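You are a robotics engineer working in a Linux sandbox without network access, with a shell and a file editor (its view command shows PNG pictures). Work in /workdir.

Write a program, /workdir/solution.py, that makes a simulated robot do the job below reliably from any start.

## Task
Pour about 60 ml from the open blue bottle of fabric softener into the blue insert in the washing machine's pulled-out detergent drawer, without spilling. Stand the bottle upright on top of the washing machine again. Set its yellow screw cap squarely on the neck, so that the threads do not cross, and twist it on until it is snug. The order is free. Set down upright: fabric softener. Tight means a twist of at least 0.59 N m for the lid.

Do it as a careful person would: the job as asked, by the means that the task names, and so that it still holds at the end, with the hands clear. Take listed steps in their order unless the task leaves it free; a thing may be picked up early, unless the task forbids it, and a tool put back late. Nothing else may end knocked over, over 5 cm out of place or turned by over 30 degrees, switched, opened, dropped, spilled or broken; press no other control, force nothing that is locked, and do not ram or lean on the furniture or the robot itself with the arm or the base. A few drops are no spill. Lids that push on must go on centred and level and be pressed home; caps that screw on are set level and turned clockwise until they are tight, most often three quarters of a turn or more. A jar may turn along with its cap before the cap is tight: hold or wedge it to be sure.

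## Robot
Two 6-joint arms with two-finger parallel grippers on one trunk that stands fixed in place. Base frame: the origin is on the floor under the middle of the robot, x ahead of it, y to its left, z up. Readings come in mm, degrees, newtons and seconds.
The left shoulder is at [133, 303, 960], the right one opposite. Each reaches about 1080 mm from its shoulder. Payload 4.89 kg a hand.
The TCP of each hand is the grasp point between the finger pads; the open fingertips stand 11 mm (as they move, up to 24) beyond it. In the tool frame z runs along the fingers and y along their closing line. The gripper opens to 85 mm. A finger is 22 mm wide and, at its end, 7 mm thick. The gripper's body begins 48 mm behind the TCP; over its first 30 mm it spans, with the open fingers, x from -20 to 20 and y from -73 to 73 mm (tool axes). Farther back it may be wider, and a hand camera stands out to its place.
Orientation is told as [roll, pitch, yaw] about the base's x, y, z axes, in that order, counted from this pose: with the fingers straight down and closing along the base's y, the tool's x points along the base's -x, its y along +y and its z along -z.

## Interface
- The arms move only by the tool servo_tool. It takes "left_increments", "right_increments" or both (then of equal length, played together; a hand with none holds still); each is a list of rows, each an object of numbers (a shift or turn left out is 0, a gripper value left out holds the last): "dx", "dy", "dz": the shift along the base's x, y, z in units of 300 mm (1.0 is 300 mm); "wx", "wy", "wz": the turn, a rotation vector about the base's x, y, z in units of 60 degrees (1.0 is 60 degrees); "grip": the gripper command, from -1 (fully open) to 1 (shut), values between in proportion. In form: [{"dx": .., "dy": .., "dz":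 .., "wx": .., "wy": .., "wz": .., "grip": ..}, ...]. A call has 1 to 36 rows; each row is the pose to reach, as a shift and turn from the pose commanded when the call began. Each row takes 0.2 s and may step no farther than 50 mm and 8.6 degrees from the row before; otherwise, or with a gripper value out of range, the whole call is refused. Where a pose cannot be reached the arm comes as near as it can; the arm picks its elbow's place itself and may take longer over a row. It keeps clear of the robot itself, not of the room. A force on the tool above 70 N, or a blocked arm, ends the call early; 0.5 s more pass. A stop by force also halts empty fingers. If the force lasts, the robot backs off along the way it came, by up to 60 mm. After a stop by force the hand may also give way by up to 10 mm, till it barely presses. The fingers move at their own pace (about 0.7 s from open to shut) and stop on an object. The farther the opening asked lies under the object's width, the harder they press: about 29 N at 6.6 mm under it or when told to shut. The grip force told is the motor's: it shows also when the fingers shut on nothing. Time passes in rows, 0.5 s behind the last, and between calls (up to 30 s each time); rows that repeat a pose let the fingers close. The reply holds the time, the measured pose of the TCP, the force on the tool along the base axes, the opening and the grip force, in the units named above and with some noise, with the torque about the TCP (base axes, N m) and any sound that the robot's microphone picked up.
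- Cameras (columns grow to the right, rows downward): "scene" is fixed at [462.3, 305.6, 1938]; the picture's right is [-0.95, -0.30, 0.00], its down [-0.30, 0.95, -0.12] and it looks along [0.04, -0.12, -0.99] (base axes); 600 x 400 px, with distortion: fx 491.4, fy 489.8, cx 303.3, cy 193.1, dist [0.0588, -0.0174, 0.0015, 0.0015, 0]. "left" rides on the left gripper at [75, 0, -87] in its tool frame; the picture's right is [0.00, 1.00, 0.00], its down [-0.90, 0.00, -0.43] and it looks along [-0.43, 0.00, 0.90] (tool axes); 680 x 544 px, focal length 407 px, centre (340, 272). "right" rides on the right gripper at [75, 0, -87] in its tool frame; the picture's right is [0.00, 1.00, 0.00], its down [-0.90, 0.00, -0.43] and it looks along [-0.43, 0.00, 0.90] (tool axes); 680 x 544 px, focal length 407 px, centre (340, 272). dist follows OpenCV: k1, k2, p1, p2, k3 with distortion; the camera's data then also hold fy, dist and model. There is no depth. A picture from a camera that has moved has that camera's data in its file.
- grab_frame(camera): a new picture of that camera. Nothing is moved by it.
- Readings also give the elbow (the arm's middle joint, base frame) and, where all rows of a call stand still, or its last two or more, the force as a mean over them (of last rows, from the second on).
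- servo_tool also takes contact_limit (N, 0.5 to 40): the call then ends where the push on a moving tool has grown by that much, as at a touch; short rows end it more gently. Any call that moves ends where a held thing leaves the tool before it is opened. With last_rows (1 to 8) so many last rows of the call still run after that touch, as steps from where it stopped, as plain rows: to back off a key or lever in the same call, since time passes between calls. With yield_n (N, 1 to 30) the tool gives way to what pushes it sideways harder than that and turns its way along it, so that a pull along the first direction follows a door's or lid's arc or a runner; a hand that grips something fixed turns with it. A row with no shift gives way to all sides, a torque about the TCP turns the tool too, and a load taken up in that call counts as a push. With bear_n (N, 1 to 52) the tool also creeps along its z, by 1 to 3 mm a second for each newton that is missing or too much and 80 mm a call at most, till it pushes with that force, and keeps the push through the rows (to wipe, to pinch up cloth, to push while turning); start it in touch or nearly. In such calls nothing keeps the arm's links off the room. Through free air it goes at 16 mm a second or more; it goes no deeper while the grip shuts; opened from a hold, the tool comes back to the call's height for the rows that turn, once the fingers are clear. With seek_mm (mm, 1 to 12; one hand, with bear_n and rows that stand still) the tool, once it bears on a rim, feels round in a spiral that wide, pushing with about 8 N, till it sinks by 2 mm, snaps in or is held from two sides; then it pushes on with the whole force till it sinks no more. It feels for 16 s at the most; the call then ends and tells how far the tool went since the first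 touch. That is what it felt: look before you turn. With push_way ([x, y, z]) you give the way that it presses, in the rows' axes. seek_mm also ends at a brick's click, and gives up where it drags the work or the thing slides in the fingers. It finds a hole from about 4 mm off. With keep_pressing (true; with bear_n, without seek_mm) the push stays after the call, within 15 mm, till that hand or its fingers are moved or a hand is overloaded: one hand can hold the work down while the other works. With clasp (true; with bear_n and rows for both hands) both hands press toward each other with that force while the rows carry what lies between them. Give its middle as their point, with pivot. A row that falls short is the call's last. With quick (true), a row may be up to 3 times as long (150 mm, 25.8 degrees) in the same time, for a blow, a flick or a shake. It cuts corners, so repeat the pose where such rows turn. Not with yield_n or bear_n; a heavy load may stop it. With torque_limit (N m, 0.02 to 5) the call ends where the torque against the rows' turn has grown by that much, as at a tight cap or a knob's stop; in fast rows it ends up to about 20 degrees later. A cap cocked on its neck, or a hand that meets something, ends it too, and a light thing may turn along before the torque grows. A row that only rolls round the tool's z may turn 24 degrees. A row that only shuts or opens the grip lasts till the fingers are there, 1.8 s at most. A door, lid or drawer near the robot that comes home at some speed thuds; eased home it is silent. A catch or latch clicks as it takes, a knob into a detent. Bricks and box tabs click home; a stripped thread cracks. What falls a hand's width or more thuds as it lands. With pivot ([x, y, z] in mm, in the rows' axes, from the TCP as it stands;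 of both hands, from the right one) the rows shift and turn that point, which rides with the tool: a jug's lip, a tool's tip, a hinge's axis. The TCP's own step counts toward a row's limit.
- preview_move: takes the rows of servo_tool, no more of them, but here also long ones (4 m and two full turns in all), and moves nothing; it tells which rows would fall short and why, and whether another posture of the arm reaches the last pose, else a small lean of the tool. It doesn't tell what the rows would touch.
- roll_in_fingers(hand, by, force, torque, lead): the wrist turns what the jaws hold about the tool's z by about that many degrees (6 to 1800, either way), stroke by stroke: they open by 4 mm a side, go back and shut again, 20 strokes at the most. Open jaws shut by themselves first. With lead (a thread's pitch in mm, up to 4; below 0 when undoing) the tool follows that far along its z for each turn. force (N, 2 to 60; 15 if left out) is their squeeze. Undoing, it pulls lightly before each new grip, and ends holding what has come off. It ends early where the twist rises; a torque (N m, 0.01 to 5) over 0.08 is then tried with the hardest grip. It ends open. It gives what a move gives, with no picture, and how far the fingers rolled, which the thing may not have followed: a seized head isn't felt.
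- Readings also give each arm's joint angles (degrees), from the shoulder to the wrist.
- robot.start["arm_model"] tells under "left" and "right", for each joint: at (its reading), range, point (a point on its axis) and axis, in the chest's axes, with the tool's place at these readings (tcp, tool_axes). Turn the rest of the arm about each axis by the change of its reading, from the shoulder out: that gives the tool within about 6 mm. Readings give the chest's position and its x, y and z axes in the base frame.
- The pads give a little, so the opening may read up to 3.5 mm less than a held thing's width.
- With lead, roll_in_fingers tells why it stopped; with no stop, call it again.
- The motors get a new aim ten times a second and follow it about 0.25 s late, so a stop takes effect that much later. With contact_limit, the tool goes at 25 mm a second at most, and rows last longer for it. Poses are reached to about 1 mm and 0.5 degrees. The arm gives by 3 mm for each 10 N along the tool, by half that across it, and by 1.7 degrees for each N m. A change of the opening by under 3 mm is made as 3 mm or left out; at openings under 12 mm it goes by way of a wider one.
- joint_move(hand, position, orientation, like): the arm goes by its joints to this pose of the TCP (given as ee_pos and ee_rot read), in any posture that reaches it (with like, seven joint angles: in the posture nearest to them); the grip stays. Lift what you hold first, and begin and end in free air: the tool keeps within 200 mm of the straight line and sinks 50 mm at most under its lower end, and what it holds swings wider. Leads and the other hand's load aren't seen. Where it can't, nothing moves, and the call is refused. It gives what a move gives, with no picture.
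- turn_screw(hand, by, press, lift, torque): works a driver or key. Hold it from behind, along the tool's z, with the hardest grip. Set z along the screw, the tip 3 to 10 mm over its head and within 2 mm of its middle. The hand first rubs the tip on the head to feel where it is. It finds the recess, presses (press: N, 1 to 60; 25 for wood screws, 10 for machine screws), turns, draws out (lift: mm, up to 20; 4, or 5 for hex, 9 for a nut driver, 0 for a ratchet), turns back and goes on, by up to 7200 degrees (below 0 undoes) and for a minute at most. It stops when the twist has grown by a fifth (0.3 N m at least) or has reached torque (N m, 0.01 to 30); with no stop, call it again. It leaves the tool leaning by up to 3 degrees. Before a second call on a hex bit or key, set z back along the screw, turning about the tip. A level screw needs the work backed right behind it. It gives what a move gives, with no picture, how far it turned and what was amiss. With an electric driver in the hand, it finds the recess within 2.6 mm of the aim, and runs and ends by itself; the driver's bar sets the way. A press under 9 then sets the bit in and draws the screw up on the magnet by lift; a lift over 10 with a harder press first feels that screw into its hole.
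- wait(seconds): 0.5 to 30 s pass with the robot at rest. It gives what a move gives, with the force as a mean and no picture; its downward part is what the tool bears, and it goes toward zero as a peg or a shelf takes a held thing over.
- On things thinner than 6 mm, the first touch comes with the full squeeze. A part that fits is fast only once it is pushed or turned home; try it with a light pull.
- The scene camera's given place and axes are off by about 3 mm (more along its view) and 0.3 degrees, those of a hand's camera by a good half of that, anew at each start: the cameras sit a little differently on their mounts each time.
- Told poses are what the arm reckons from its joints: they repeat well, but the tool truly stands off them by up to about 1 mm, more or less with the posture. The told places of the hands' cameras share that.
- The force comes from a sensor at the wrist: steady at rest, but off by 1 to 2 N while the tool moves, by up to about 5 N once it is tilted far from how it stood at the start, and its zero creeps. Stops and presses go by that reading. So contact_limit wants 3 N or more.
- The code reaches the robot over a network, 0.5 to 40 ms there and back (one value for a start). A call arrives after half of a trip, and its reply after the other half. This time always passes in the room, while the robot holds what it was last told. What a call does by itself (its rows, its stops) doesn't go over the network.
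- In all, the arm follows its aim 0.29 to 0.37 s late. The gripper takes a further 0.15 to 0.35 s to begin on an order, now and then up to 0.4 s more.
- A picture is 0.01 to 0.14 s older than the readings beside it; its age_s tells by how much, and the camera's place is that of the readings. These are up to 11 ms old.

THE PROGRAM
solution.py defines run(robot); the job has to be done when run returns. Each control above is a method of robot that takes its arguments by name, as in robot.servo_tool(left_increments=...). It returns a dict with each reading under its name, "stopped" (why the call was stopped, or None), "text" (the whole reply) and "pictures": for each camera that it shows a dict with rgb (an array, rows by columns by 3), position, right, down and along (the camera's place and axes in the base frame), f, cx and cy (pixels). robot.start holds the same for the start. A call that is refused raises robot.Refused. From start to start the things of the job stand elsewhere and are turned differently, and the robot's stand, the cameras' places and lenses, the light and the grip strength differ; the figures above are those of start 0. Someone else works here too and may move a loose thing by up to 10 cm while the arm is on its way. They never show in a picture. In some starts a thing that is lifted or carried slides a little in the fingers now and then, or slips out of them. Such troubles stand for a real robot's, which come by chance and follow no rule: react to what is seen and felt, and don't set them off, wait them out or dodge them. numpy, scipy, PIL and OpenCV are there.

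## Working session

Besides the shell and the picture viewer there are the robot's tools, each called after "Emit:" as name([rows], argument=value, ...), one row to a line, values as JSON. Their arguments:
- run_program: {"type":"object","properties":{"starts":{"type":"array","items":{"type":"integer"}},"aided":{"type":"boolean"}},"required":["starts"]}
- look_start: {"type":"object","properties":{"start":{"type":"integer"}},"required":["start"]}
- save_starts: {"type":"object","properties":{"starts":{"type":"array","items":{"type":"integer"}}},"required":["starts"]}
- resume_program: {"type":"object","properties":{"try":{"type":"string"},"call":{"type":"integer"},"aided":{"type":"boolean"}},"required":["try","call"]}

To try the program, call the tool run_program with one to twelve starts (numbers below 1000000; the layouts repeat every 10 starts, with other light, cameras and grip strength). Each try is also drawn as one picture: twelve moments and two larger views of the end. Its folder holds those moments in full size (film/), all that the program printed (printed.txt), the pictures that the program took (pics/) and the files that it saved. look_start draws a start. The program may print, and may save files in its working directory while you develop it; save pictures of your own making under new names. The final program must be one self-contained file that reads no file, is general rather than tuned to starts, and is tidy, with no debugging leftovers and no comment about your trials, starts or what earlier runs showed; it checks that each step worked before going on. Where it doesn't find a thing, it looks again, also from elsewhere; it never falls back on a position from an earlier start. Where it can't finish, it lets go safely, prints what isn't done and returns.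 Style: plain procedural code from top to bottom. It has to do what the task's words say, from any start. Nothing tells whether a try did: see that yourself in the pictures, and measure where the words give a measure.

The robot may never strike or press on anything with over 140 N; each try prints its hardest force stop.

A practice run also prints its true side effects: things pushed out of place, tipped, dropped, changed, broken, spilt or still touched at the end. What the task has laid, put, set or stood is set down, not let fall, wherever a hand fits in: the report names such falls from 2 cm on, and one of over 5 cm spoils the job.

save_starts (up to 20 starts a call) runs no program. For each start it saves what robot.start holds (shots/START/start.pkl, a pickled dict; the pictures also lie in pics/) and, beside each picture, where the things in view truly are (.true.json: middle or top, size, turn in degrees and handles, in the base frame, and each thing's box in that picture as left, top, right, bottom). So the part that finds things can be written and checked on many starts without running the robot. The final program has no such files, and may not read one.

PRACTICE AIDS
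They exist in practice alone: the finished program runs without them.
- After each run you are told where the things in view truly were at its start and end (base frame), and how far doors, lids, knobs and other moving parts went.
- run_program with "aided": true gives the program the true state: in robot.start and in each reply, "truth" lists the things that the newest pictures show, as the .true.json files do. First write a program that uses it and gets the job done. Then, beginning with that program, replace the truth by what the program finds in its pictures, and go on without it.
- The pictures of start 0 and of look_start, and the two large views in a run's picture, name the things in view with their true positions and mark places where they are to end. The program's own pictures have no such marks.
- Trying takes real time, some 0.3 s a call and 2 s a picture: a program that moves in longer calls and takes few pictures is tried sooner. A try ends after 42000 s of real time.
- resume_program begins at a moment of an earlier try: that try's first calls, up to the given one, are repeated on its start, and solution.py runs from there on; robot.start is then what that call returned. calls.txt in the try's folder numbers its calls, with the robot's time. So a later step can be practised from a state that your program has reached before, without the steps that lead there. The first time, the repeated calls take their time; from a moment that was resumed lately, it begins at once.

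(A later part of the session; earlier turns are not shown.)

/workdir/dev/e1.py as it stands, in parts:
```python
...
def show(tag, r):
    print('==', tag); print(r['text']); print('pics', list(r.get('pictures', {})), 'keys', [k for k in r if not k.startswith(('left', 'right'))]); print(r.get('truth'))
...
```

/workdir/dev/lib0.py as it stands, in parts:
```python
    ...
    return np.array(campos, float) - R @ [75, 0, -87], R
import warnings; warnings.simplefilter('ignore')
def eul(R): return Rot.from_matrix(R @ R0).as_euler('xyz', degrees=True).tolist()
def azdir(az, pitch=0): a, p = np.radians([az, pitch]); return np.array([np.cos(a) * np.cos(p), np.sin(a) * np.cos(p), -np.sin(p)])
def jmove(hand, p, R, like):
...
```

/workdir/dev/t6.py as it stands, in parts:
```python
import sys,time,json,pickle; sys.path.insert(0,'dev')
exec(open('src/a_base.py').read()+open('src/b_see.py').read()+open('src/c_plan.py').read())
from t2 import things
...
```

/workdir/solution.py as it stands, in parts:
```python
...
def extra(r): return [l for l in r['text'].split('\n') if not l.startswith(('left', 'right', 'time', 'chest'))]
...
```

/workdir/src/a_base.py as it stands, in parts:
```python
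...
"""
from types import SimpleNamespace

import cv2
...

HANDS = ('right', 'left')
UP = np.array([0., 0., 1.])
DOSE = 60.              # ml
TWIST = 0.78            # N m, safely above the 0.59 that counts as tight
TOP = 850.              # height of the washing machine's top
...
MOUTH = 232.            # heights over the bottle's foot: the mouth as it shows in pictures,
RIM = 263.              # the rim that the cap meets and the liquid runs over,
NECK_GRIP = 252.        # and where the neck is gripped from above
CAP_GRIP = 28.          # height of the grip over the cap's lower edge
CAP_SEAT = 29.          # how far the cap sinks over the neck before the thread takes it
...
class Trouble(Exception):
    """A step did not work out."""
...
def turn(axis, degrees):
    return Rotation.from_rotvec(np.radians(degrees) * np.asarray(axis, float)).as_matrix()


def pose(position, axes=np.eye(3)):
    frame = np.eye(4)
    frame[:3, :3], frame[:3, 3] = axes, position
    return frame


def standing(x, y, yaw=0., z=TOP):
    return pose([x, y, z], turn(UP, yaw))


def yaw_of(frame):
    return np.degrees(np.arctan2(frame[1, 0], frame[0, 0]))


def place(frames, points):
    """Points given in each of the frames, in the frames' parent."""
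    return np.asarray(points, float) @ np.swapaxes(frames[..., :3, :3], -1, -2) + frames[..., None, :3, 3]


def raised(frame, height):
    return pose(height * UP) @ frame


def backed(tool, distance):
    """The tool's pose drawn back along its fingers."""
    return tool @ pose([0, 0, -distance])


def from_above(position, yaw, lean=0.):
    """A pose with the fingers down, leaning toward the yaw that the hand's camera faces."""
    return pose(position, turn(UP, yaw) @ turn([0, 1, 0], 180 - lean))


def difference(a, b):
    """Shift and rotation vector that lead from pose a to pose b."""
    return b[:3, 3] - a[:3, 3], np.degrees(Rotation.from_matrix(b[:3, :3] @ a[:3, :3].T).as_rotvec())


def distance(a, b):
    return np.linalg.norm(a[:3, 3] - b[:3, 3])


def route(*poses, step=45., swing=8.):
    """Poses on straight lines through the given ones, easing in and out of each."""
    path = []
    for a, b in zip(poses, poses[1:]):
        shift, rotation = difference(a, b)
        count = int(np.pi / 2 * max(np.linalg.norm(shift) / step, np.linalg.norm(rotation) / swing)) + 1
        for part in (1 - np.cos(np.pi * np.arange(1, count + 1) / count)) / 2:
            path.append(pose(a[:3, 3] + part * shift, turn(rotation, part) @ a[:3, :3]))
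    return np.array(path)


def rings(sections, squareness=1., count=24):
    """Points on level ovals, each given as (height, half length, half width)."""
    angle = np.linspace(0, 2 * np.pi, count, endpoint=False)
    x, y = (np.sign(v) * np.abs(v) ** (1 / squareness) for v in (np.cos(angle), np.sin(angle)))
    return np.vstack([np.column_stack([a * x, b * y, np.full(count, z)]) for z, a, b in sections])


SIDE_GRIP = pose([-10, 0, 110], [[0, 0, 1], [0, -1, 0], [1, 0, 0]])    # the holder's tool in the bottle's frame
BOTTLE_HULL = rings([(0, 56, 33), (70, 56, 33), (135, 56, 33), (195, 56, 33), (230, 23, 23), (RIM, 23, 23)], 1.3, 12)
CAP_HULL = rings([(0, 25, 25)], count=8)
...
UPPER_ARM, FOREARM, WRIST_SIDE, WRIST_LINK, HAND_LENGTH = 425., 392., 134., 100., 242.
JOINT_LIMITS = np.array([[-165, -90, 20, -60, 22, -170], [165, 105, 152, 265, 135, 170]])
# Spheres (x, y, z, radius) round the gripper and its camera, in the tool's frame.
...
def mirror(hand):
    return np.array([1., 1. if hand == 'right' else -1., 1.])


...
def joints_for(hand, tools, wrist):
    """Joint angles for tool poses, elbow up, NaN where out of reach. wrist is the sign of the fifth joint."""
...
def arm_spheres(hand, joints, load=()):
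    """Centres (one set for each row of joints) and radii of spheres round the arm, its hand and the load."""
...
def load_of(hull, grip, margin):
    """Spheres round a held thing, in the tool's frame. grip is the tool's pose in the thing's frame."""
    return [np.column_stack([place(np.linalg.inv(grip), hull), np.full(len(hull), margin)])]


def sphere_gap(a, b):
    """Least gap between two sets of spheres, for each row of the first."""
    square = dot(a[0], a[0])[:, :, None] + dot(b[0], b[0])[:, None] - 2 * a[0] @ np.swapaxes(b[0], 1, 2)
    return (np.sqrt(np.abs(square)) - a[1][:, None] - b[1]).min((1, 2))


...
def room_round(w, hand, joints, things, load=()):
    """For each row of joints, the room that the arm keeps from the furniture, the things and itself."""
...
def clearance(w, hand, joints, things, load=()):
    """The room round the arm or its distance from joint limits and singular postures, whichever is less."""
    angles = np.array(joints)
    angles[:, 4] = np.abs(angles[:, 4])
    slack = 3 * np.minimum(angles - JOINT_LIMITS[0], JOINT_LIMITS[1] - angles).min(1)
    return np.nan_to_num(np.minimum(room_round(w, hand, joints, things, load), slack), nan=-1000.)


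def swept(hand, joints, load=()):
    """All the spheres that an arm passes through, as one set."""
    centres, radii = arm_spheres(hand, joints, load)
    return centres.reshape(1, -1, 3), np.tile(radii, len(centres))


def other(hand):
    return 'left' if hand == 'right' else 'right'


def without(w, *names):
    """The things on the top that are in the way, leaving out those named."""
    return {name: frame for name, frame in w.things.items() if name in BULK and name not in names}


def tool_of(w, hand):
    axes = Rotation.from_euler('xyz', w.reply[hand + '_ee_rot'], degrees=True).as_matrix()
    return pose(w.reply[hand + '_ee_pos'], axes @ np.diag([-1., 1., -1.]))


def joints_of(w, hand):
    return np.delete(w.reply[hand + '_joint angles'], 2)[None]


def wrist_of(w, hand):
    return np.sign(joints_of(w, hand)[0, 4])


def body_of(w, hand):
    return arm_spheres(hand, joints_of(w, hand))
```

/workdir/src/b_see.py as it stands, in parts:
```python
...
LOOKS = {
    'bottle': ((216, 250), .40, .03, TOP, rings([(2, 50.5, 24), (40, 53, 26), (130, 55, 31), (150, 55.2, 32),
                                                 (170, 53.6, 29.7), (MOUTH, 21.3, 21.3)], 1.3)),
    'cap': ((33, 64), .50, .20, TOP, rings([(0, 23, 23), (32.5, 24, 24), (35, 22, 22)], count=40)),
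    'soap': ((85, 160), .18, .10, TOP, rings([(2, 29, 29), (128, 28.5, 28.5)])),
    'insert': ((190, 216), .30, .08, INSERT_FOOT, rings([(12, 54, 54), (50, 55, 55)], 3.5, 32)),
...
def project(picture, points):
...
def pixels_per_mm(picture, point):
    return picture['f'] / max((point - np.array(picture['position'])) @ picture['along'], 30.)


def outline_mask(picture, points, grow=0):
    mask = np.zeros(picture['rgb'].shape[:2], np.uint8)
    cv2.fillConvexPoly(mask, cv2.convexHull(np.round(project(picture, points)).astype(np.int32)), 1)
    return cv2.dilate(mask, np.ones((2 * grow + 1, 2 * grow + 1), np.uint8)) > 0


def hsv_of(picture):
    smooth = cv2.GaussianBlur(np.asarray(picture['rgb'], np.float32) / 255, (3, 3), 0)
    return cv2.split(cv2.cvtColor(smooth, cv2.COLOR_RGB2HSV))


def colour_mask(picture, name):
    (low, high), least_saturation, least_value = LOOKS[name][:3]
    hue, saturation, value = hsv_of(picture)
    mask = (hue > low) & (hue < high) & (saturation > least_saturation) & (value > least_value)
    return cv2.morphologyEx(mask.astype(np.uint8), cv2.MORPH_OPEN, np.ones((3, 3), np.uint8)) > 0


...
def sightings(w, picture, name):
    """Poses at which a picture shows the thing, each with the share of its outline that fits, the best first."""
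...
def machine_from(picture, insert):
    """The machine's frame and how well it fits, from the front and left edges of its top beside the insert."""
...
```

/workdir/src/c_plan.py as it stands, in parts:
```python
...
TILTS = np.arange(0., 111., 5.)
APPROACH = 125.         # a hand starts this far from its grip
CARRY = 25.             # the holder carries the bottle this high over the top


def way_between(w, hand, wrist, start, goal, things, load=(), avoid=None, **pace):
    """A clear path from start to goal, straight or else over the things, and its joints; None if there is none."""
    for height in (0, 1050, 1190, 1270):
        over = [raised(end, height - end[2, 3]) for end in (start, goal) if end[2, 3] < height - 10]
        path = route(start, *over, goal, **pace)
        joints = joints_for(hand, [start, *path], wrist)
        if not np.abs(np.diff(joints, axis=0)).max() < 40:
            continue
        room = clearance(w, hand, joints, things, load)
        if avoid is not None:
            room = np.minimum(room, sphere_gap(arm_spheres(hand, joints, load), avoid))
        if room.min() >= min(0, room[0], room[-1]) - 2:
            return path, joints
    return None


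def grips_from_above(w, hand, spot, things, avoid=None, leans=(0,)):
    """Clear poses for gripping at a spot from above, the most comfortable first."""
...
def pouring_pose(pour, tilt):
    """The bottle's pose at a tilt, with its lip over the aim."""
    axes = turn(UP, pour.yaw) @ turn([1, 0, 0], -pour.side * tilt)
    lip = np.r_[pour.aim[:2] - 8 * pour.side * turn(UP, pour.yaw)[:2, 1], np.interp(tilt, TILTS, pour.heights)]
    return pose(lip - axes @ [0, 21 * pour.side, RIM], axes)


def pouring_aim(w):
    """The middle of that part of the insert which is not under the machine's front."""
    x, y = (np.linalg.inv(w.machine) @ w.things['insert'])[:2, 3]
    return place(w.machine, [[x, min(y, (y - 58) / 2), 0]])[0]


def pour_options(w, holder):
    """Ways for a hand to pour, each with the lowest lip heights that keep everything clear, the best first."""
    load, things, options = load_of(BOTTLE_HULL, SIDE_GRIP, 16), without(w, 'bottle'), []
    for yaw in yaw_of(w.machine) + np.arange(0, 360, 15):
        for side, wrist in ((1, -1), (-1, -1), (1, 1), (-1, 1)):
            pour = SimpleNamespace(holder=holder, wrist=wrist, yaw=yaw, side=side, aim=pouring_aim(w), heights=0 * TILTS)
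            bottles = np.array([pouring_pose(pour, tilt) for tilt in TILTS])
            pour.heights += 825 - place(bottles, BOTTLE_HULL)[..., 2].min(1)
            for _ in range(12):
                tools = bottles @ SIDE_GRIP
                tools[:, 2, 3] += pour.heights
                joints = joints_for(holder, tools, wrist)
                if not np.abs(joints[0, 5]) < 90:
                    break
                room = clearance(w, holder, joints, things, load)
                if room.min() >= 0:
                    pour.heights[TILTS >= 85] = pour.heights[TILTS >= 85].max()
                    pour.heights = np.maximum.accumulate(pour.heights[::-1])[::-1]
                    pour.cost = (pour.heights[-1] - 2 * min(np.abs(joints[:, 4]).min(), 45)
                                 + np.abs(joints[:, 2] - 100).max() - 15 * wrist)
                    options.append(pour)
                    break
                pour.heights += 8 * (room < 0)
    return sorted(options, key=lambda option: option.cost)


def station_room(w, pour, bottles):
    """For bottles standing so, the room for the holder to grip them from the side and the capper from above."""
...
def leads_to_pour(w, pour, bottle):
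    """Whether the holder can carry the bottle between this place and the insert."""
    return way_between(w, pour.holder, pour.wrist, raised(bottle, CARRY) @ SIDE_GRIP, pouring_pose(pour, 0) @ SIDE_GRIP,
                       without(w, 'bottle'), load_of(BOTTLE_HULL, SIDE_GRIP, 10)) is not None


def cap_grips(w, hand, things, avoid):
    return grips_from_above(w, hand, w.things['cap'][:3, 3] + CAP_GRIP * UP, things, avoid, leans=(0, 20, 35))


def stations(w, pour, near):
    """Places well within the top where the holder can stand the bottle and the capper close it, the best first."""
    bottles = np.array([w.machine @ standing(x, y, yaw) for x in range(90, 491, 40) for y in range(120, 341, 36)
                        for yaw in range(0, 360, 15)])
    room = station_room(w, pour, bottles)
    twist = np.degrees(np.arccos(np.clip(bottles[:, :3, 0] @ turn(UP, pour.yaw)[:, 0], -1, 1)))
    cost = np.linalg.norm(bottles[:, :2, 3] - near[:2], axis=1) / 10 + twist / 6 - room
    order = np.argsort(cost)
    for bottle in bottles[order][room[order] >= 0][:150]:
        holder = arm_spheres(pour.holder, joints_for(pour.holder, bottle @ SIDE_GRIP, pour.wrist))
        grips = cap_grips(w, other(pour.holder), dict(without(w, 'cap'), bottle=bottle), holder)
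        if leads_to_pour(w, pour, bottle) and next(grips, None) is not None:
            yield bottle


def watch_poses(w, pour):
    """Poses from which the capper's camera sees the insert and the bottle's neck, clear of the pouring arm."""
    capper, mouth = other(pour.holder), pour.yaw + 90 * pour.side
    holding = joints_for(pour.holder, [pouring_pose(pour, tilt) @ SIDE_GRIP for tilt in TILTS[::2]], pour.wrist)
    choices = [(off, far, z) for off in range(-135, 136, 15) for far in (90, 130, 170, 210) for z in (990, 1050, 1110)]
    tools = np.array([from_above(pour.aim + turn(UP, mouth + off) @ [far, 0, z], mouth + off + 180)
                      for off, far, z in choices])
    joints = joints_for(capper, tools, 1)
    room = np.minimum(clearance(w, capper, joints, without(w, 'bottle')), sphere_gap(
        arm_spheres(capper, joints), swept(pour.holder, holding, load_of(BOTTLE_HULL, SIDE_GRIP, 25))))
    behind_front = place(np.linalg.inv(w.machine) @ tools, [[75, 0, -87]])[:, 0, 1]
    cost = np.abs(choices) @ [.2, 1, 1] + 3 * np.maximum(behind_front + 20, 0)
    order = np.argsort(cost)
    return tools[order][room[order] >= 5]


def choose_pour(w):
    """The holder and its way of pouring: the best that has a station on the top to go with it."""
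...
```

```bash
cd /workdir; python - <<'E'
s=open('src/c_plan.py').read()
s=s.replace("""                    pour.cost = (pour.heights[-1] - 2 * min(np.abs(joints[:, 4]).min(), 45)
                                 + np.abs(joints[:, 2] - 100).max() - 15 * wrist)
""","""                    pour.cost = pour.heights[-1] + np.abs(joints[:, 2] - 100).max() - min(np.abs(joints[:, 4]).min(), 45)
""")
s=s.replace("**pace):\n    \"\"\"A clear","step=45.):\n    \"\"\"A clear").replace("route(start, *over, goal, **pace)","route(start, *over, goal, step=step)")
open('src/c_plan.py','w').write(s)
s=open('src/a_base.py').read()
s=s.replace("[165, 105, 152, 265, 135, 170]","[165, 105, 146, 265, 135, 170]").replace("def route(*poses, step=45., swing=8.):\n    \"\"\"Poses on straight lines through the given ones, easing in and out of each.\"\"\"","def route(*poses, step=45.):\n    \"\"\"Poses on straight lines through the given ones, easing in and out of each, at most step mm apart.\"\"\"")
s=s.replace("max(np.linalg.norm(shift) / step, np.linalg.norm(rotation) / swing)","max(np.linalg.norm(shift), 6 * np.linalg.norm(rotation)) / step")
open('src/a_base.py','w').write(s)
s=open('src/b_see.py').read()
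s+='''def best_sighting(w, pictures, name, least=.4):
    found = [sighting for picture in pictures for sighting in sightings(w, picture, name) if sighting[0] > least]
    return max(found, key=lambda sighting: sighting[0])[1] if found else None


def mouth_in(picture, bottle):
    """The middle of the bottle's mouth, from the edge of the dark disc that it shows; None if there is no such disc."""
    ring, radii = rings([(0, 1, 1)], count=60), np.arange(14., 29., .2)
    centre = place(bottle, [[0, 0, MOUTH]])[0]
    brightness = np.log(hsv_of(picture)[2] + .1)
    for _ in range(2):
        pixels = project(picture, centre + ring[:, None] * radii[:, None]).astype(np.float32)
        profile = cv2.remap(brightness, pixels[..., 0], pixels[..., 1], cv2.INTER_LINEAR)
        edge = (centre + ring * radii[3:-3][(profile[:, 6:] - profile[:, :-6]).argmax(1), None])[:, :2]
        fit = least_squares(lambda n: np.linalg.norm(edge - n[:2], axis=1) - n[2], [*centre[:2], 21.],
                            loss='cauchy', f_scale=.3)
        centre[:2] = fit.x[:2]
    return centre if np.mean(np.abs(fit.fun) < .8) > .6 and abs(fit.x[2] - 21.3) < 1.5 else None


def held_thing_in(picture, name, expected, frame_for):
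    """The pose of a thing near its expected pose, with the three freedoms of frame_for; None if it is not there."""
    shape = LOOKS[name][4]
    grow = int(25 * pixels_per_mm(picture, place(expected, shape).mean(0)))
    mask = colour_mask(picture, name) & outline_mask(picture, place(expected, shape), grow)
    if mask.sum() < 200:
        return None
    frame, share = fit_outline(picture, mask, shape, lambda n: expected @ frame_for(n), [np.zeros(3)])
    return frame if share > .45 else None


'''
open('src/b_see.py','w').write(s)
E
cat > src/d_move.py <<'E'
# ---------------------------------------------------------------- moving

OPEN, SHUT = -1., 1.


def increments(start, path):
    names = ('dx', 'dy', 'dz', 'wx', 'wy', 'wz')
    steps = (difference(start, frame) for frame in path)
    return [dict(zip(names, np.r_[shift / 300, rotation / 60].tolist())) for shift, rotation in steps]


def servo(w, hand, rows, **options):
    """Play rows with one hand. Returns why the call was stopped, if it was."""
    w.reply = w.robot.servo_tool(**{hand + '_increments': rows}, **options)
    return w.reply['stopped']


def follow(w, hand, path, **options):
    for first in range(0, len(path), 36):
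        part = path[first:first + 36]
        stopped = servo(w, hand, increments(tool_of(w, hand), part), **options)
        shift, rotation = difference(tool_of(w, hand), part[-1])
        if stopped or np.linalg.norm(shift) > 8 or np.linalg.norm(rotation) > 4:
            raise Trouble(stopped or f'the {hand} hand fell short of its goal')


def go_straight(w, hand, goal, step=25., **options):
    follow(w, hand, route(tool_of(w, hand), goal, step=step), **options)


def set_grip(w, hand, grip):
    """Open or shut the fingers and return their gap."""
    servo(w, hand, [{'grip': grip}])
    return w.reply[hand + '_finger_gap']


def is_holding(w, hand):
    return w.reply[hand + '_finger_gap'] > 20 and w.reply[hand + '_grasp_force'] > 8


def upward_force(w, hand, seconds=1.):
    w.reply = w.robot.wait(seconds=seconds)
    return w.reply[hand + '_mean force'][2]


def look(w, *cameras):
    return [w.robot.grab_frame(camera=camera)['pictures'][camera] for camera in cameras]


def make_way(w, hand, passing):
    """Move an idle hand to the nearest place that is clear of the spheres that the other arm is to pass through."""
    if sphere_gap(body_of(w, hand), passing)[0] > -10:
        return
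    if is_holding(w, hand):
        raise Trouble('the arms are in each other\'s way')
    start, wrist = tool_of(w, hand), wrist_of(w, hand)
    shifts = sorted(np.mgrid[-400:401:80, -480:481:80, 0:241:120].reshape(3, -1).T, key=np.linalg.norm)
    goals = np.array([pose(shift) @ start for shift in shifts])
    for goal in goals[clearance(w, hand, joints_for(hand, goals, wrist), without(w)) > 10]:
        if sphere_gap(arm_spheres(hand, joints_for(hand, goal, wrist)), passing)[0] > 20:
            way = way_between(w, hand, wrist, start, goal, without(w), avoid=body_of(w, other(hand)))
            if way:
                return follow(w, hand, way[0])
    raise Trouble(f'the {hand} hand has no room to make way')


def flip_wrist(w, hand, toward, wrist):
    """Bring the wrist into its other posture by a joint move, high above everything, on the way to a pose."""
    for height, back in ((1250, 0), (1250, 120), (1200, 120), (1250, -120), (1200, 240)):
        goal = backed(toward, back)
        goal[2, 3] = height
        end = joints_for(hand, goal, wrist)
        joints = np.linspace(joints_of(w, hand)[0], end[0], 24)
        if clearance(w, hand, end, without(w))[0] < 0 or room_round(w, hand, joints, without(w)).min() < 0:
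            continue
        make_way(w, other(hand), swept(hand, joints))
        angles = Rotation.from_matrix(goal[:3, :3] @ np.diag([-1., 1., -1.])).as_euler('xyz', degrees=True)
        try:
            w.reply = w.robot.joint_move(hand=hand, position=goal[:3, 3].tolist(), orientation=angles.tolist(),
                                         like=np.insert(end[0], 2, 0).tolist())
        except w.robot.Refused:
            continue
        if wrist_of(w, hand) == wrist:
            return
    raise Trouble(f'the {hand} wrist cannot be turned over')


def travel(w, hand, goal, things, wrist=1, load=(), step=45.):
    """Move a hand through free air to a goal, with the other hand making way if it has to."""
    if wrist_of(w, hand) != wrist:
        flip_wrist(w, hand, goal, wrist)
    start = tool_of(w, hand)
    way = (way_between(w, hand, wrist, start, goal, things, load, body_of(w, other(hand)), step)
           or way_between(w, hand, wrist, start, goal, things, load, None, step))
    if way is None:
        raise Trouble(f'the {hand} hand has no clear way to its goal')
    make_way(w, other(hand), swept(hand, way[1], load))
    follow(w, hand, way[0])


def touch_down(w, hand, height):
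    """Lower a held thing until it is borne; the TCP should then be at about this height."""
    for _ in range(4):
        start = tool_of(w, hand)
        depth = min(start[2, 3] - height + 8, 54)
        stopped = servo(w, hand, increments(start, [raised(start, -d) for d in np.arange(1.5, depth, 1.5)]),
                        contact_limit=4)
        if not is_holding(w, hand):
            raise Trouble('the held thing slipped out')
        if stopped and (tool_of(w, hand)[2, 3] < height + 3 or distance(start, tool_of(w, hand)) < 2.5):
            return
        height = min(height, tool_of(w, hand)[2, 3] - 2)
    raise Trouble('felt no support under the held thing')


def withdraw(w, hand):
    """Open a hand and draw it back from what it held."""
    set_grip(w, hand, OPEN)
    tool = tool_of(w, hand)
    go_straight(w, hand, backed(tool, APPROACH))


E
cat > src/e_steps.py <<'E'
# ---------------------------------------------------------------- finding the things

def find_machine(w):
    """Find the insert and from it the machine, looking again with the hands elsewhere while that fails."""
    pictures = w.robot.start['pictures']
    for x, y, yaw in ((330, 200, 0), (300, 330, 30), (430, 170, -25), (None, None, None)):
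        inserts = [sighting for picture in pictures.values() for sighting in sightings(w, picture, 'insert')]
        for _, insert in sorted(inserts, key=lambda sighting: -sighting[0]):
            score, machine = machine_from(pictures['scene'], insert)
            if score > .62:
                w.machine, w.things['insert'] = machine, insert
                return list(pictures.values())
        if x is None:
            raise Trouble('cannot find the drawer with the insert')
        for hand in sorted(HANDS, key=lambda hand: tool_of(w, hand)[1, 3] * mirror(hand)[1], reverse=True):
            side = -mirror(hand)[1]
            go_straight(w, hand, from_above([x, side * y, 1280], side * yaw), step=40., contact_limit=15)
        pictures = dict(zip(('scene', *HANDS), look(w, 'scene', *HANDS)))


def hover(w, hands, spot, things, leans=(0,)):
    """Bring the first of the hands that can get there to APPROACH short of a grip at the spot from above."""
    for hand, both_stay in [(hand, both_stay) for hand in hands for both_stay in (True, False)]:
        avoid = body_of(w, other(hand)) if both_stay or is_holding(w, other(hand)) else None
        for grip in grips_from_above(w, hand, spot, things, avoid, leans):
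            goal = backed(grip, APPROACH)
            if wrist_of(w, hand) != 1 or way_between(w, hand, 1, tool_of(w, hand), goal, without(w)):
                travel(w, hand, goal, without(w))
                return hand, grip
    return None, None


def find(w, name, hands):
    """Look for a thing on the top, with a hand's camera from one place after another while it does not show."""
    pictures = look(w, 'scene', *hands)
    for x, y in ((150, 150), (400, 150), (400, 330), (150, 330), (280, 0), (None, None)):
        seen = best_sighting(w, pictures, name)
        if seen is not None:
            w.things[name] = seen
            return True
        if x is None:
            return False
        hand, _ = hover(w, hands, place(w.machine, [[x, y, TOP + RIM + 20]])[0], without(w), (0, 20))
        pictures = look(w, 'scene', hand) if hand else []


def survey(w):
    pictures = find_machine(w) if w.machine is None else look(w, 'scene', *HANDS)
    for name in ('bottle', 'cap', 'soap'):
        seen = best_sighting(w, pictures, name)
        if seen is not None:
            w.things[name] = seen
        elif not (name == 'cap' and w.capped or find(w, name, HANDS) or name == 'soap'):
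            raise Trouble(f'cannot find the {name} standing on the machine')


def has_stayed(w, hand, name, limit):
    """Look at a thing from close by, note where it is, and tell whether that is still where it was."""
    seen = best_sighting(w, look(w, hand), name, .55)
    if seen is None:
        return False
    stayed, w.things[name] = distance(seen, w.things[name]) < limit, seen
    return stayed


def close_in(w, hands, name, height, leans=(0,)):
    """Bring a hand over a thing and see exactly where it stands. Returns the hand and its pose for a grip."""
    for _ in range(5):
        before = w.things[name]
        hand, grip = hover(w, hands, before[:3, 3] + height * UP, without(w, name), leans)
        if hand is None:
            raise Trouble(f'cannot reach the {name}')
        if has_stayed(w, hand, name, 25):
            return hand, pose(w.things[name][:3, 3] + height * UP, grip[:3, :3])
        if w.things[name] is before and not find(w, name, [hand]):
            break
    raise Trouble(f'cannot find the {name} standing on the machine')


# ---------------------------------------------------------------- handling from above

def grip_from_above(w, hand, name, grip, width):
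    """Go down to a thing and grip it. Returns False, with the hand drawn back, if it is not there any more."""
    go_straight(w, hand, backed(grip, 55))
    before = w.things[name]
    if has_stayed(w, hand, name, 8):
        go_straight(w, hand, pose(w.things[name][:3, 3] - before[:3, 3]) @ grip, contact_limit=12)
        if abs(set_grip(w, hand, SHUT) - width) < 3.5:
            w.grip = np.linalg.inv(w.things[name]) @ tool_of(w, hand)
            return True
        set_grip(w, hand, OPEN)
    go_straight(w, hand, backed(grip, APPROACH))
    return False


def move_over_top(w, hand, name, grip, targets, hull, width):
    """Move a thing, gripped from above and barely lifted, to the first of the targets that the hand can serve."""
    inside = np.linalg.inv(w.things[name]) @ grip
    load, things = load_of(hull, inside, 3), without(w, name)
    for target in targets:
        path = route(raised(grip, 8), raised(target @ inside, 8), step=25.)
        joints = joints_for(hand, [*path, *route(path[-1], backed(path[-1], APPROACH))], 1)
        if np.abs(np.diff(joints, axis=0)).max() < 40 and clearance(w, hand, joints, things, load).min() >= 0:
            break
    else:
        raise Trouble(f'found no better place for the {name}')
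    make_way(w, other(hand), swept(hand, joints, load))
    if grip_from_above(w, hand, name, grip, width):
        start, end = tool_of(w, hand), target @ w.grip
        follow(w, hand, route(start, raised(start, 8), raised(end, 8), step=25.))
        touch_down(w, hand, end[2, 3])
        w.things[name] = target
        withdraw(w, hand)


# ---------------------------------------------------------------- the bottle

def either_way(bottle):
    """The two poses that the oval bottle shows alike."""
    return np.array([bottle, bottle @ standing(0, 0, 180, 0)])


def take_bottle(w):
    """Grip the standing bottle from the side, after moving it by its neck if the holder cannot get at it as it is."""
    pour = w.pour
    holder, capper = pour.holder, other(pour.holder)
    for _ in range(7):
        hand, grip = close_in(w, (capper, holder), 'bottle', NECK_GRIP)
        bottles = either_way(w.things['bottle'])
        bottles = [b for b, room in zip(bottles, station_room(w, pour, bottles)) if room > -12 and leads_to_pour(w, pour, b)]
        if not bottles:
            here = w.things['bottle']
            targets = (target for station in stations(w, pour, here[:3, 3])
                       for target in sorted(either_way(station), key=lambda b: -b[:3, 0] @ here[:3, 0]))
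            move_over_top(w, hand, 'bottle', grip, targets, BOTTLE_HULL, 42.5)
            continue
        travel(w, holder, backed(bottles[0] @ SIDE_GRIP, APPROACH), without(w), pour.wrist)
        if distance(tool_of(w, capper), backed(grip, APPROACH)) > 40:
            close_in(w, [capper], 'bottle', NECK_GRIP)
        for back in (75, 0):
            has_stayed(w, capper, 'bottle', 8) or find(w, 'bottle', [capper])
            bottle = max(either_way(w.things['bottle']), key=lambda b: b[:3, 0] @ bottles[0][:3, 0])
            if distance(bottle, bottles[0]) > 10 or np.linalg.norm(difference(bottle, bottles[0])[1]) > 10:
                break
            go_straight(w, holder, backed(bottle @ SIDE_GRIP, back), step=15.)
        else:
            if grip_bottle(w):
                return
        withdraw(w, holder)
    raise Trouble('cannot get a grip on the bottle')


def grip_bottle(w):
    """Shut the holder's fingers on the standing bottle and tell whether they have it across its flat sides."""
    holder = w.pour.holder
    gap = set_grip(w, holder, SHUT)
    tool = tool_of(w, holder)
    w.things['bottle'] = standing(*place(tool, [[0, 0, -SIDE_GRIP[0, 3]]])[0, :2], yaw_of(tool[:, 2:]))
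    w.hold = np.linalg.inv(w.things['bottle']) @ tool
    return 55 < gap < 69


def weigh(w):
    """The weight of the bottle in the holder's grip: the step in force when it is let go just above the top."""
    holder = w.pour.holder
    grip = w.things['bottle'] @ SIDE_GRIP
    go_straight(w, holder, raised(tool_of(w, holder), 3))
    hanging = upward_force(w, holder, 1.5)
    set_grip(w, holder, OPEN)
    weight = upward_force(w, holder, 1.5) - hanging
    go_straight(w, holder, grip)
    if not grip_bottle(w) or weight < 1:
        raise Trouble('lost the grip on the bottle while weighing it')
    return weight


def carry_bottle(w, goal):
    holder = w.pour.holder
    tool = tool_of(w, holder)
    lowest = (tool @ np.linalg.inv(w.hold))[2, 3]
    if lowest < TOP + CARRY - 5:
        go_straight(w, holder, raised(tool, TOP + CARRY - lowest), step=10.)
    travel(w, holder, goal @ w.hold, without(w, 'bottle'), w.pour.wrist, load_of(BOTTLE_HULL, w.hold, 10), step=22.)


def stand_bottle(w):
    """Set the held bottle down on a station, let it settle upright and grip it again."""
    holder = w.pour.holder
    station = next(stations(w, w.pour, w.things['bottle'][:3, 3]), None)
    if station is None:
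        raise Trouble('found no free place for the bottle')
    carry_bottle(w, raised(station, CARRY))
    touch_down(w, holder, (station @ w.hold)[2, 3])
    w.things['bottle'] = station
    set_grip(w, holder, OPEN)
    go_straight(w, holder, station @ SIDE_GRIP, step=10.)
    if not grip_bottle(w):
        raise Trouble('lost the grip on the bottle after setting it down')


E
cat > src/f_pour.py <<'E'
# ---------------------------------------------------------------- pouring

def tilt_of(w):
    bottle = tool_of(w, w.pour.holder) @ np.linalg.inv(w.hold)
    return np.degrees(np.arccos(np.clip(bottle[2, 2], -1, 1)))


def tilt_to(w, tilt, pace=4.):
    """Tilt the bottle by at most pace degrees a row, with its lip kept over the aim."""
    now = tilt_of(w)
    count = int(np.pi / 2 * abs(tilt - now) / pace) + 1
    tilts = now + (tilt - now) * (1 - np.cos(np.pi * np.arange(1, count + 1) / count)) / 2
    follow(w, w.pour.holder, [pouring_pose(w.pour, t) @ w.hold for t in tilts])


def aim_at_insert(w):
    """Bring the capper's camera to the drawer and plan the pour for where the insert shows there."""
    capper = other(w.pour.holder)
    for watch in watch_poses(w, w.pour)[:40:4]:
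        if way_between(w, capper, 1, tool_of(w, capper), watch, without(w), avoid=body_of(w, w.pour.holder)):
            travel(w, capper, watch, without(w))
            seen = best_sighting(w, look(w, capper), 'insert')
            if seen is not None:
                break
    else:
        seen = best_sighting(w, look(w, 'scene'), 'insert')
    if seen is None:
        raise Trouble('cannot see the insert')
    w.things['insert'] = seen
    aim = pouring_aim(w)
    if np.linalg.norm(aim - w.pour.aim) > 20:
        raise Trouble('the insert is not where it was')
    w.pour.aim = aim


def check_hold(w):
    """See how the bottle sits in the fingers now, in case it has slid."""
    def slid(numbers):
        return pose(SIDE_GRIP[:3, 3] + [numbers[0], 0, numbers[1]], turn([0, 1, 0], numbers[2])) @ pose(-SIDE_GRIP[:3, 3])

    tool = tool_of(w, w.pour.holder)
    for camera in (other(w.pour.holder), 'scene'):
        bottle = held_thing_in(*look(w, camera), 'bottle', tool @ np.linalg.inv(w.hold), slid)
        if bottle is not None:
            w.hold = np.linalg.inv(bottle) @ tool
            return
    raise Trouble('cannot see the bottle in the hand')


def pour_into_insert(w, amount, weight):
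    aim_at_insert(w)
    carry_bottle(w, pouring_pose(w.pour, 0))
    tilt_to(w, 60)
    check_hold(w)
    tilt_to(w, 60)
    tilt_to(w, 0)


E
cat > src/g_cap.py <<'E'
# ---------------------------------------------------------------- the cap

def find_rim(w):
    """The middle of the neck's rim, as the capper's camera sees it."""
    capper = other(w.pour.holder)
    for height in (NECK_GRIP - 35, NECK_GRIP, NECK_GRIP + 30):
        hand, _ = hover(w, [capper], w.things['bottle'][:3, 3] + height * UP, without(w, 'bottle'))
        if hand:
            picture, = look(w, capper)
            bottle = best_sighting(w, [picture], 'bottle')
            mouth = mouth_in(picture, w.things['bottle'] if bottle is None else bottle)
            if mouth is not None:
                return mouth + (RIM - MOUTH) * UP
    raise Trouble('cannot see the bottle\'s mouth')


def take_cap(w):
    """Grip the cap from straight above, after fetching it nearer if the capper can only reach it leaning."""
    capper = other(w.pour.holder)
    for _ in range(5):
        _, grip = close_in(w, [capper], 'cap', CAP_GRIP, (0, 20, 35))
        if grip[2, 2] > -.99:
            cap, things = w.things['cap'], without(w, 'cap')
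            spots = sorted((w.machine @ standing(x, y) for x in range(70, 511, 40) for y in range(90, 411, 40)),
                           key=lambda spot: distance(spot, cap))
            targets = (pose(spot[:3, 3], cap[:3, :3]) for spot in spots if len(list(grips_from_above(
                w, capper, spot[:3, 3] + CAP_GRIP * UP, things, body_of(w, w.pour.holder)))) > 8)
            move_over_top(w, capper, 'cap', grip, targets, CAP_HULL, 49.5)
        elif grip_from_above(w, capper, 'cap', grip, 49.5):
            return go_straight(w, capper, raised(tool_of(w, capper), 25))
    raise Trouble('cannot get a grip on the cap')


def cap_in_hand(w):
    """See where the cap sits in the capper's fingers and return its pose."""
    capper = other(w.pour.holder)
    tool = tool_of(w, capper)
    cap = held_thing_in(*look(w, capper), 'cap', tool @ np.linalg.inv(w.grip), pose)
    if cap is None or not is_holding(w, capper):
        raise Trouble('the cap is not in the hand')
    w.grip = np.linalg.inv(cap) @ tool
    return cap


def seat_cap(w, rim):
    """Carry the held cap over the neck and lower it, level and centred, until it sits on the thread."""
    capper, things = other(w.pour.holder), without(w, 'cap')
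    load = load_of(CAP_HULL, w.grip, 10)
    for grip in grips_from_above(w, capper, rim, without(w, 'bottle', 'cap'), body_of(w, w.pour.holder)):
        above = raised(grip, CAP_GRIP + 30)
        if way_between(w, capper, 1, tool_of(w, capper), above, things, load, body_of(w, w.pour.holder)):
            break
    else:
        raise Trouble('found no way to bring the cap over the neck')
    travel(w, capper, above, things, load=load, step=30.)
    for _ in range(3):
        over = pose(rim + 6 * UP - cap_in_hand(w)[:3, 3]) @ pose(tool_of(w, capper)[:3, 3], grip[:3, :3])
        go_straight(w, capper, over, step=10.)
        go_straight(w, capper, over)
        w.capped = True
        for options in ({}, {'seek_mm': 5}):
            servo(w, capper, [{}] * 3, bear_n=8, **options)
            if not is_holding(w, capper):
                raise Trouble('the cap slipped out over the neck')
            if over[2, 3] - tool_of(w, capper)[2, 3] > CAP_SEAT - 6:
                return
        go_straight(w, capper, raised(over, 15))
        w.capped = False
    raise Trouble('the cap does not go over the neck')


def tighten_cap(w):
    """Screw the seated cap down and make sure by a trial twist that it is tight."""
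    capper, rolled = other(w.pour.holder), 0.
    for _ in range(3):
        w.reply = w.robot.roll_in_fingers(hand=capper, by=540, force=25, torque=TWIST, lead=3)
        rolled += w.reply['fingers rolled']
        if w.reply['stopped']:
            break
    if abs(set_grip(w, capper, SHUT) - 49) > 4:
        raise Trouble('the cap is not between the fingers')
    slack = w.reply[capper + '_torque'][2]
    for _ in range(20):
        servo(w, capper, [{'wz': -.5 / 60}] * 3)
        if w.reply[capper + '_torque'][2] - slack > TWIST - .1:
            return
    raise Trouble('the cap does not come tight')


def close_bottle(w):
    rim = find_rim(w)
    take_cap(w)
    seat_cap(w, rim)
    tighten_cap(w)


E
cat > src/h_run.py <<'E'
# ---------------------------------------------------------------- the job

def run(robot):
    w = SimpleNamespace(robot=robot, reply=robot.start, machine=None, things={}, capped=False)
    survey(w)
    w.pour = choose_pour(w)
    take_bottle(w)
    weight = weigh(w)
    pour_into_insert(w, DOSE, weight)
    stand_bottle(w)
    weigh(w)
    weigh(w)
    close_bottle(w)
    for hand in (other(w.pour.holder), w.pour.holder):
        withdraw(w, hand)
E
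cat > dev/trace.py <<'E'


# ======== development tracing (not part of the final program)
import functools, time as _time
np.set_printoptions(precision=1, suppress=True, linewidth=220)
_W = {}
def _fmt(v):
    if isinstance(v, np.ndarray) and v.shape == (4, 4): return '<%s yaw %.0f>' % (v[:3, 3], yaw_of(v))
    if isinstance(v, tuple): return '(' + ', '.join(map(_fmt, v)) + ')'
    if isinstance(v, SimpleNamespace): return str({k: x for k, x in vars(v).items() if k != 'heights'})
    if isinstance(v, list): return '[%d]' % len(v)
    if isinstance(v, (float, np.floating)): return '%.3f' % v
    return str(v)
def _truth():
    return ' '.join('%s%s/%s/%s' % (t['name'][:3], t['centre'], t.get('yaw'), t.get('tilt')) for t in _W.get('truth', []) if t['name'] in ('lid', 'fabric softener'))
def _trace(name, extra=None):
    f = globals()[name]
    @functools.wraps(f)
    def g(*a, **k):
        if a and isinstance(a[0], SimpleNamespace) and hasattr(a[0], 'reply'): _W['w'] = a[0]
        w = _W['w']
        try:
            r = f(*a, **k)
        except Exception as e:
            print('%6.1f %s FAILED %r' % (w.reply['time_s'], name, e)); raise
        print('%6.1f %s %s -> %s %s' % (w.reply['time_s'], name, [x for x in a if isinstance(x, str)] or '', _fmt(r), extra(w, a) if extra else ''))
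        return r
    globals()[name] = g
_look = look
def look(w, *cameras):
    out = []
    for c in cameras:
        r = w.robot.grab_frame(camera=c); _W['truth'] = r.get('truth', []); out.append(r['pictures'][c])
    return out
_servo = servo
def servo(w, hand, rows, **o):
    r = _servo(w, hand, rows, **o)
    if r or 'bear_n' in o or 'sound' in w.reply['text'] or 'heard' in w.reply['text']:
        print('%6.1f   servo %s %s p %s F %s gap %s | %s' % (w.reply['time_s'], hand, o, w.reply[hand + '_ee_pos'], w.reply.get(hand + '_mean force', w.reply[hand + '_contact_force']), w.reply[hand + '_finger_gap'], ' / '.join(l[:110] for l in w.reply['text'].split('\n') if not l.startswith(('left_', 'right_', 'time', 'chest')))))
    return r
_fit = fit_outline
def fit_outline(*a):
    r = _fit(*a); _W['share'] = r[1]; return r
_trace('survey', lambda w, a: {k: _fmt(v) for k, v in w.things.items()})
_trace('has_stayed', lambda w, a: _fmt(w.things[a[2]]) + ' share %.2f ' % _W.get('share', 0) + _truth())
_trace('check_hold', lambda w, a: 'share %.2f lip error %s' % (_W['share'], place(SIDE_GRIP @ np.linalg.inv(w.hold), [[0, 0, RIM]])[0] - [0, 0, RIM]) + _truth())
_trace('aim_at_insert', lambda w, a: _fmt(w.things['insert']) + ' share %.2f' % _W['share'])
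_trace('cap_in_hand', lambda w, a: 'share %.2f ' % _W['share'] + _truth())
_trace('find_rim', lambda w, a: _truth())
_trace('set_grip', lambda w, a: w.reply[a[1] + '_grasp_force'] if a[2] > 0 else '')
_trace('tighten_cap', lambda w, a: (w.reply['left_torque'], w.reply['right_torque'], w.reply[other(w.pour.holder) + '_ee_pos']))
for _n in ('choose_pour', 'find', 'flip_wrist', 'move_over_top', 'take_bottle', 'weigh', 'stand_bottle', 'take_cap', 'seat_cap'): _trace(_n)
E
cat > build.sh <<'E'
#!/bin/bash
cd /workdir; cat src/[a-h]_*.py "$@" > solution.py; python -m pyflakes solution.py 2>/dev/null; python -c "import ast;ast.parse(open('solution.py').read())"; wc -l solution.py
E
chmod +x build.sh; ./build.sh dev/trace.py; grep -n "fingers rolled" -r runs/009_start1/printed.txt | cut -c1-50; cat runs/009_start1/calls.txt | tail -12
```

```text
1096 solution.py
18:roll t 99.0 p [569.0, 219.7, 1111.9] F [0.8, -0
36 67.2 s servo_tool
37 68.9 s servo_tool
38 70.6 s servo_tool
39 72.3 s servo_tool
40 72.3 s grab_frame
41 99.0 s roll_in_fingers
42 99.0 s grab_frame
43 101.2 s servo_tool
44 102.7 s servo_tool
45 104.2 s servo_tool
46 105.7 s servo_tool
47 105.7 s grab_frame
```

```bash
cd /workdir; sed -i "s/        rolled += w.reply\['fingers rolled'\]/        print({k: v for k, v in w.reply.items() if not k.startswith(('left', 'right', 'text', 'truth', 'chest'))})/" src/g_cap.py; ./build.sh dev/trace.py; wc -l src/*
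```

```text
1096 solution.py
  247 src/a_base.py
  161 src/b_see.py
  145 src/c_plan.py
  122 src/d_move.py
  200 src/e_steps.py
   58 src/f_pour.py
   96 src/g_cap.py
   15 src/h_run.py
 1044 total
```

Emit:
run_program(starts=[0,7], aided=true)

```text
start 0: the program crashed; ended at 53 s after 25 calls; force stops 0; side effects: fabric softener is still touched; picture: runs/010_start0/film.png
truly, at the start (base frame, mm): fabric softener middle [456.0, 386.0, 981.0], turned -44.0 degrees; detergent insert middle [467.0, 19.0, 766.0], turned -173.0 degrees; washing machine top top [640.0, 310.0, 850.0], turned -90.0 degrees; gall soap bottle cap middle [727.0, 410.0, 1019.0], turned -90.0 degrees
truly, at the end (base frame, mm): fabric softener middle [437.0, 342.0, 982.0], turned -120.0 degrees; detergent insert middle [467.0, 19.0, 766.0], turned -173.0 degrees; washing machine top top [640.0, 310.0, 850.0], turned -90.0 degrees; gall soap bottle middle [727.0, 410.0, 938.0], turned -90.0 degrees; gall soap bottle cap middle [727.0, 410.0, 1019.0], turned -90.0 degrees; washing machine programme dial middle [633.0, 68.0, 779.0], turned to 0.0 degrees (shut 0.0, open 300.0); lid middle [800.0, 220.0, 868.0], turned -90.0 degrees; washing machine detergent drawer middle [454.0, -33.0, 763.0], slid to 170.0 (shut 0.0, open 170.0)
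truly, parts that move: washing machine detergent drawer slides from 0 (shut) to 170 (open) mm: 170 at the start, 170 to 170 on the way, 170 at the end; washing machine programme dial turns from 0 (shut) to 300 (open) degrees: 0 at the start, 0 to 0 on the way, 0 at the end
float64(923.5178204380117)} 
   6.0 has_stayed ['left', 'bottle'] -> True <[455.4 387.3 850. ] yaw 135> share 0.81 fab[456.0, 386.0, 981.0]/-44.0/0
   8.0 has_stayed ['left', 'bottle'] -> True <[456.2 387.8 850. ] yaw 136> share 0.84 fab[456.0, 386.0, 981.0]/-44.0/0
  13.4 set_grip ['left'] -> 42.900 28.7
  22.3   servo left {'contact_limit': 4} p [438.1, 341.2, 1101.7] F [0.1, -0.2, -2.6] gap 42.9 | left joints allow a turn about the tool's z of: [100.0, -240.0] / stopped in row 9 (left hand): the force on the tool changed by as much as was asked; the commanded pose now li
  23.8 set_grip ['left'] -> 85.100 
  26.1 move_over_top ['left', 'bottle'] -> None 
  30.0 has_stayed ['left', 'bottle'] -> True <[436.4 342.  850. ] yaw 61> share 0.81 fab[437.0, 341.0, 981.0]/-120.0/0
solution.py:644: UserWarning: Gimbal lock detected. Setting third angle to zero since it is not possible to uniquely determine all angles.
  flip_wrist(w, hand, goal, wrist)
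  34.2 flip_wrist ['right'] -> None 
  37.1 has_stayed ['left', 'bottle'] -> True <[436.6 341.9 850. ] yaw 61> share 0.81 fab[437.0, 341.0, 981.0]/-120.0/0 lid[800.0, 220.0, 868.0]/-90.0/0
  39.1 has_stayed ['left', 'bottle'] -> True <[436.5 341.7 850. ] yaw 62> share 0.84 fab[437.0, 341.0, 981.0]/-120.0/0 lid[800.0, 220.0, 868.0]/-90.0/0
  43.6 set_grip ['right'] -> 61.100 28.4
  43.6 take_bottle  -> None 
  48.0 set_grip ['right'] -> 84.800 
  53.1 set_grip ['right'] -> 61.400 28.3
  53.1 weigh  -> 3.730 
  53.1 aim_at_insert FAILED Trouble("the arms are in each other's way")
Traceback (most recent call last):
  File "solution.py", line 1038, in run
    pour_into_insert(w, DOSE, weight)
    ~~~~~~~~~~~~~~~~^^^^^^^^^^^^^^^^^
  File "solution.py", line 926, in pour_into_insert
    aim_at_insert(w)
    ~~~~~~~~~~~~~^^^
  File "solution.py", line 1067, in g
    r = f(*a, **k)
  File "solution.py", line 896, in aim_at_insert
    travel(w, capper, watch, without(w))
    ~~~~~~^^^^^^^^^^^^^^^^^^^^^^^^^^^^^^
  File "solution.py", line 650, in travel
    make_way(w, other(hand), swept(hand, way[1], load))
    ~~~~~~~~^^^^^^^^^^^^^^^^^^^^^^^^^^^^^^^^^^^^^^^^^^^
  File "solution.py", line 608, in make_way
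    raise Trouble('the arms are in each other\'s way')
<run_path>.Trouble: the arms are in each other's way

start 7: the program crashed; ended at 0 s after 0 calls; force stops 0; side effects: none; picture: runs/010_start7/film.png
truly, at the start (base frame, mm): fabric softener middle [744.0, 77.0, 981.0], turned -115.0 degrees; detergent insert middle [329.0, -100.0, 766.0], turned -148.0 degrees; washing machine top top [672.0, -21.0, 850.0], turned -135.0 degrees
truly, at the end (base frame, mm): fabric softener middle [744.0, 77.0, 981.0], turned -115.0 degrees; detergent insert middle [329.0, -100.0, 766.0], turned -148.0 degrees; washing machine top top [672.0, -21.0, 850.0], turned -135.0 degrees
   0.0 survey  -> None {'insert': '<[329.2 -95.8 741. ] yaw 30>', 'bottle': '<[739.9  83.7 850. ] yaw 65>', 'cap': '<[ 715.4 -188.8  850. ] yaw -34>', 'soap': '<[879.7 -76.3 850. ] yaw 32>'}
   0.0 choose_pour  -> {'holder': 'right', 'wrist': 1, 'yaw': np.float64(164.99999999999997), 'side': -1, 'aim': array([329.2, -95.8,   0. ]), 'cost': np.float64(891.5508181498633)} 
   0.0 take_bottle FAILED Trouble('cannot reach the bottle')
Traceback (most recent call last):
  File "solution.py", line 1036, in run
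    take_bottle(w)
    ~~~~~~~~~~~^^^
  File "solution.py", line 1067, in g
    r = f(*a, **k)
  File "solution.py", line 803, in take_bottle
    hand, grip = close_in(w, (capper, holder), 'bottle', NECK_GRIP)
                 ~~~~~~~~^^^^^^^^^^^^^^^^^^^^^^^^^^^^^^^^^^^^^^^^^^
  File "solution.py", line 747, in close_in
    raise Trouble(f'cannot reach the {name}')
<run_path>.Trouble: cannot reach the bottle
```

```bash
cd /workdir; python - <<'E'
import re
def sub(f,a,b,n=1):
    s=open(f).read(); assert a in s,(f,a); open(f,'w').write(s.replace(a,b))
sub('src/a_base.py','from types import SimpleNamespace\n','import warnings\nfrom types import SimpleNamespace\n')
sub('src/a_base.py',"HANDS = ('right', 'left')","warnings.filterwarnings('ignore', 'Gimbal lock')     # a level hand has many equal sets of Euler angles\n\nHANDS = ('right', 'left')")
sub('src/a_base.py','NECK_GRIP = 252.','NECK_GRIP = 254.')
sub('src/c_plan.py',"CARRY = 25. ","LEANS = (0, 20, 35)     # a hand from above may lean by so much to reach farther\nCARRY = 25. ")
sub('src/c_plan.py',"leans=(0, 20, 35))","LEANS)")
sub('src/c_plan.py',"near[:2], axis=1) / 10 + twist / 6 - room","near[:2], axis=1) / 25 + twist / 6 - room")
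sub('src/e_steps.py',"def hover(w, hands, spot, things, leans=(0,)):","def hover(w, hands, spot, things):")
sub('src/e_steps.py',"avoid, leans):","avoid, LEANS):")
sub('src/e_steps.py',"without(w), (0, 20))","without(w))")
sub('src/e_steps.py',"name, height, leans=(0,)):","name, height):")
sub('src/e_steps.py',"without(w, name), leans)","without(w, name))")
sub('src/g_cap.py',"CAP_GRIP, (0, 20, 35))","CAP_GRIP)")
s=open('src/f_pour.py').read()
a=s.index('def aim_at_insert'); b=s.index('def check_hold')
s=s[:a]+'''def go_watch(w):
    """Take the capper to where its camera sees the insert, or at least out of the way of the pour."""
    capper = other(w.pour.holder)
    for watch in watch_poses(w, w.pour):
        if way_between(w, capper, 1, tool_of(w, capper), watch, without(w), avoid=body_of(w, w.pour.holder)):
            return travel(w, capper, watch, without(w))
    make_way(w, capper, pour_sweep(w.pour))


def aim_at_insert(w):
    """Aim for where the insert shows now."""
    for camera in (other(w.pour.holder), 'scene'):
        seen = best_sighting(w, look(w, camera), 'insert')
        if seen is not None:
            w.things['insert'] = seen
            if np.linalg.norm(pouring_aim(w) - w.pour.aim) > 20:
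                raise Trouble('the insert is not where it was')
            w.pour.aim = pouring_aim(w)
            return
    raise Trouble('cannot see the insert')


'''+s[b:]
s=s.replace("""    aim_at_insert(w)
    carry_bottle(w, pouring_pose(w.pour, 0))
    tilt_to(w, 60)
    check_hold(w)
""","""    carry_bottle(w, pouring_pose(w.pour, 0))
    w.things['bottle'] = pouring_pose(w.pour, 0)
    go_watch(w)
    tilt_to(w, 60)
    aim_at_insert(w)
    check_hold(w)
""")
open('src/f_pour.py','w').write(s)
sub('src/c_plan.py','''def watch_poses(w, pour):''','''def pour_sweep(pour):
    joints = joints_for(pour.holder, [pouring_pose(pour, tilt) @ SIDE_GRIP for tilt in TILTS[::2]], pour.wrist)
    return swept(pour.holder, joints, load_of(BOTTLE_HULL, SIDE_GRIP, 25))


def watch_poses(w, pour):''')
sub('src/c_plan.py','''    holding = joints_for(pour.holder, [pouring_pose(pour, tilt) @ SIDE_GRIP for tilt in TILTS[::2]], pour.wrist)
    choices''','''    choices''')
sub('src/c_plan.py','''    room = np.minimum(clearance(w, capper, joints, without(w, 'bottle')), sphere_gap(
        arm_spheres(capper, joints), swept(pour.holder, holding, load_of(BOTTLE_HULL, SIDE_GRIP, 25))))''','''    room = np.minimum(clearance(w, capper, joints, without(w, 'bottle')),
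                      sphere_gap(arm_spheres(capper, joints), pour_sweep(pour)))''')
sub('dev/trace.py',"return str({k: x for k, x in vars(v).items() if k != 'heights'})","return '%s yaw %.0f side %d wrist %d aim %s lip %.0f' % (v.holder, v.yaw, v.side, v.wrist, v.aim[:2], v.heights[-1])")
sub('dev/trace.py',"if not l.startswith(('left_', 'right_', 'time', 'chest'))","if not l.startswith(('left_', 'right_', 'time', 'chest')) and 'joints allow' not in l")
E
./build.sh dev/trace.py
```

```text
1108 solution.py
```

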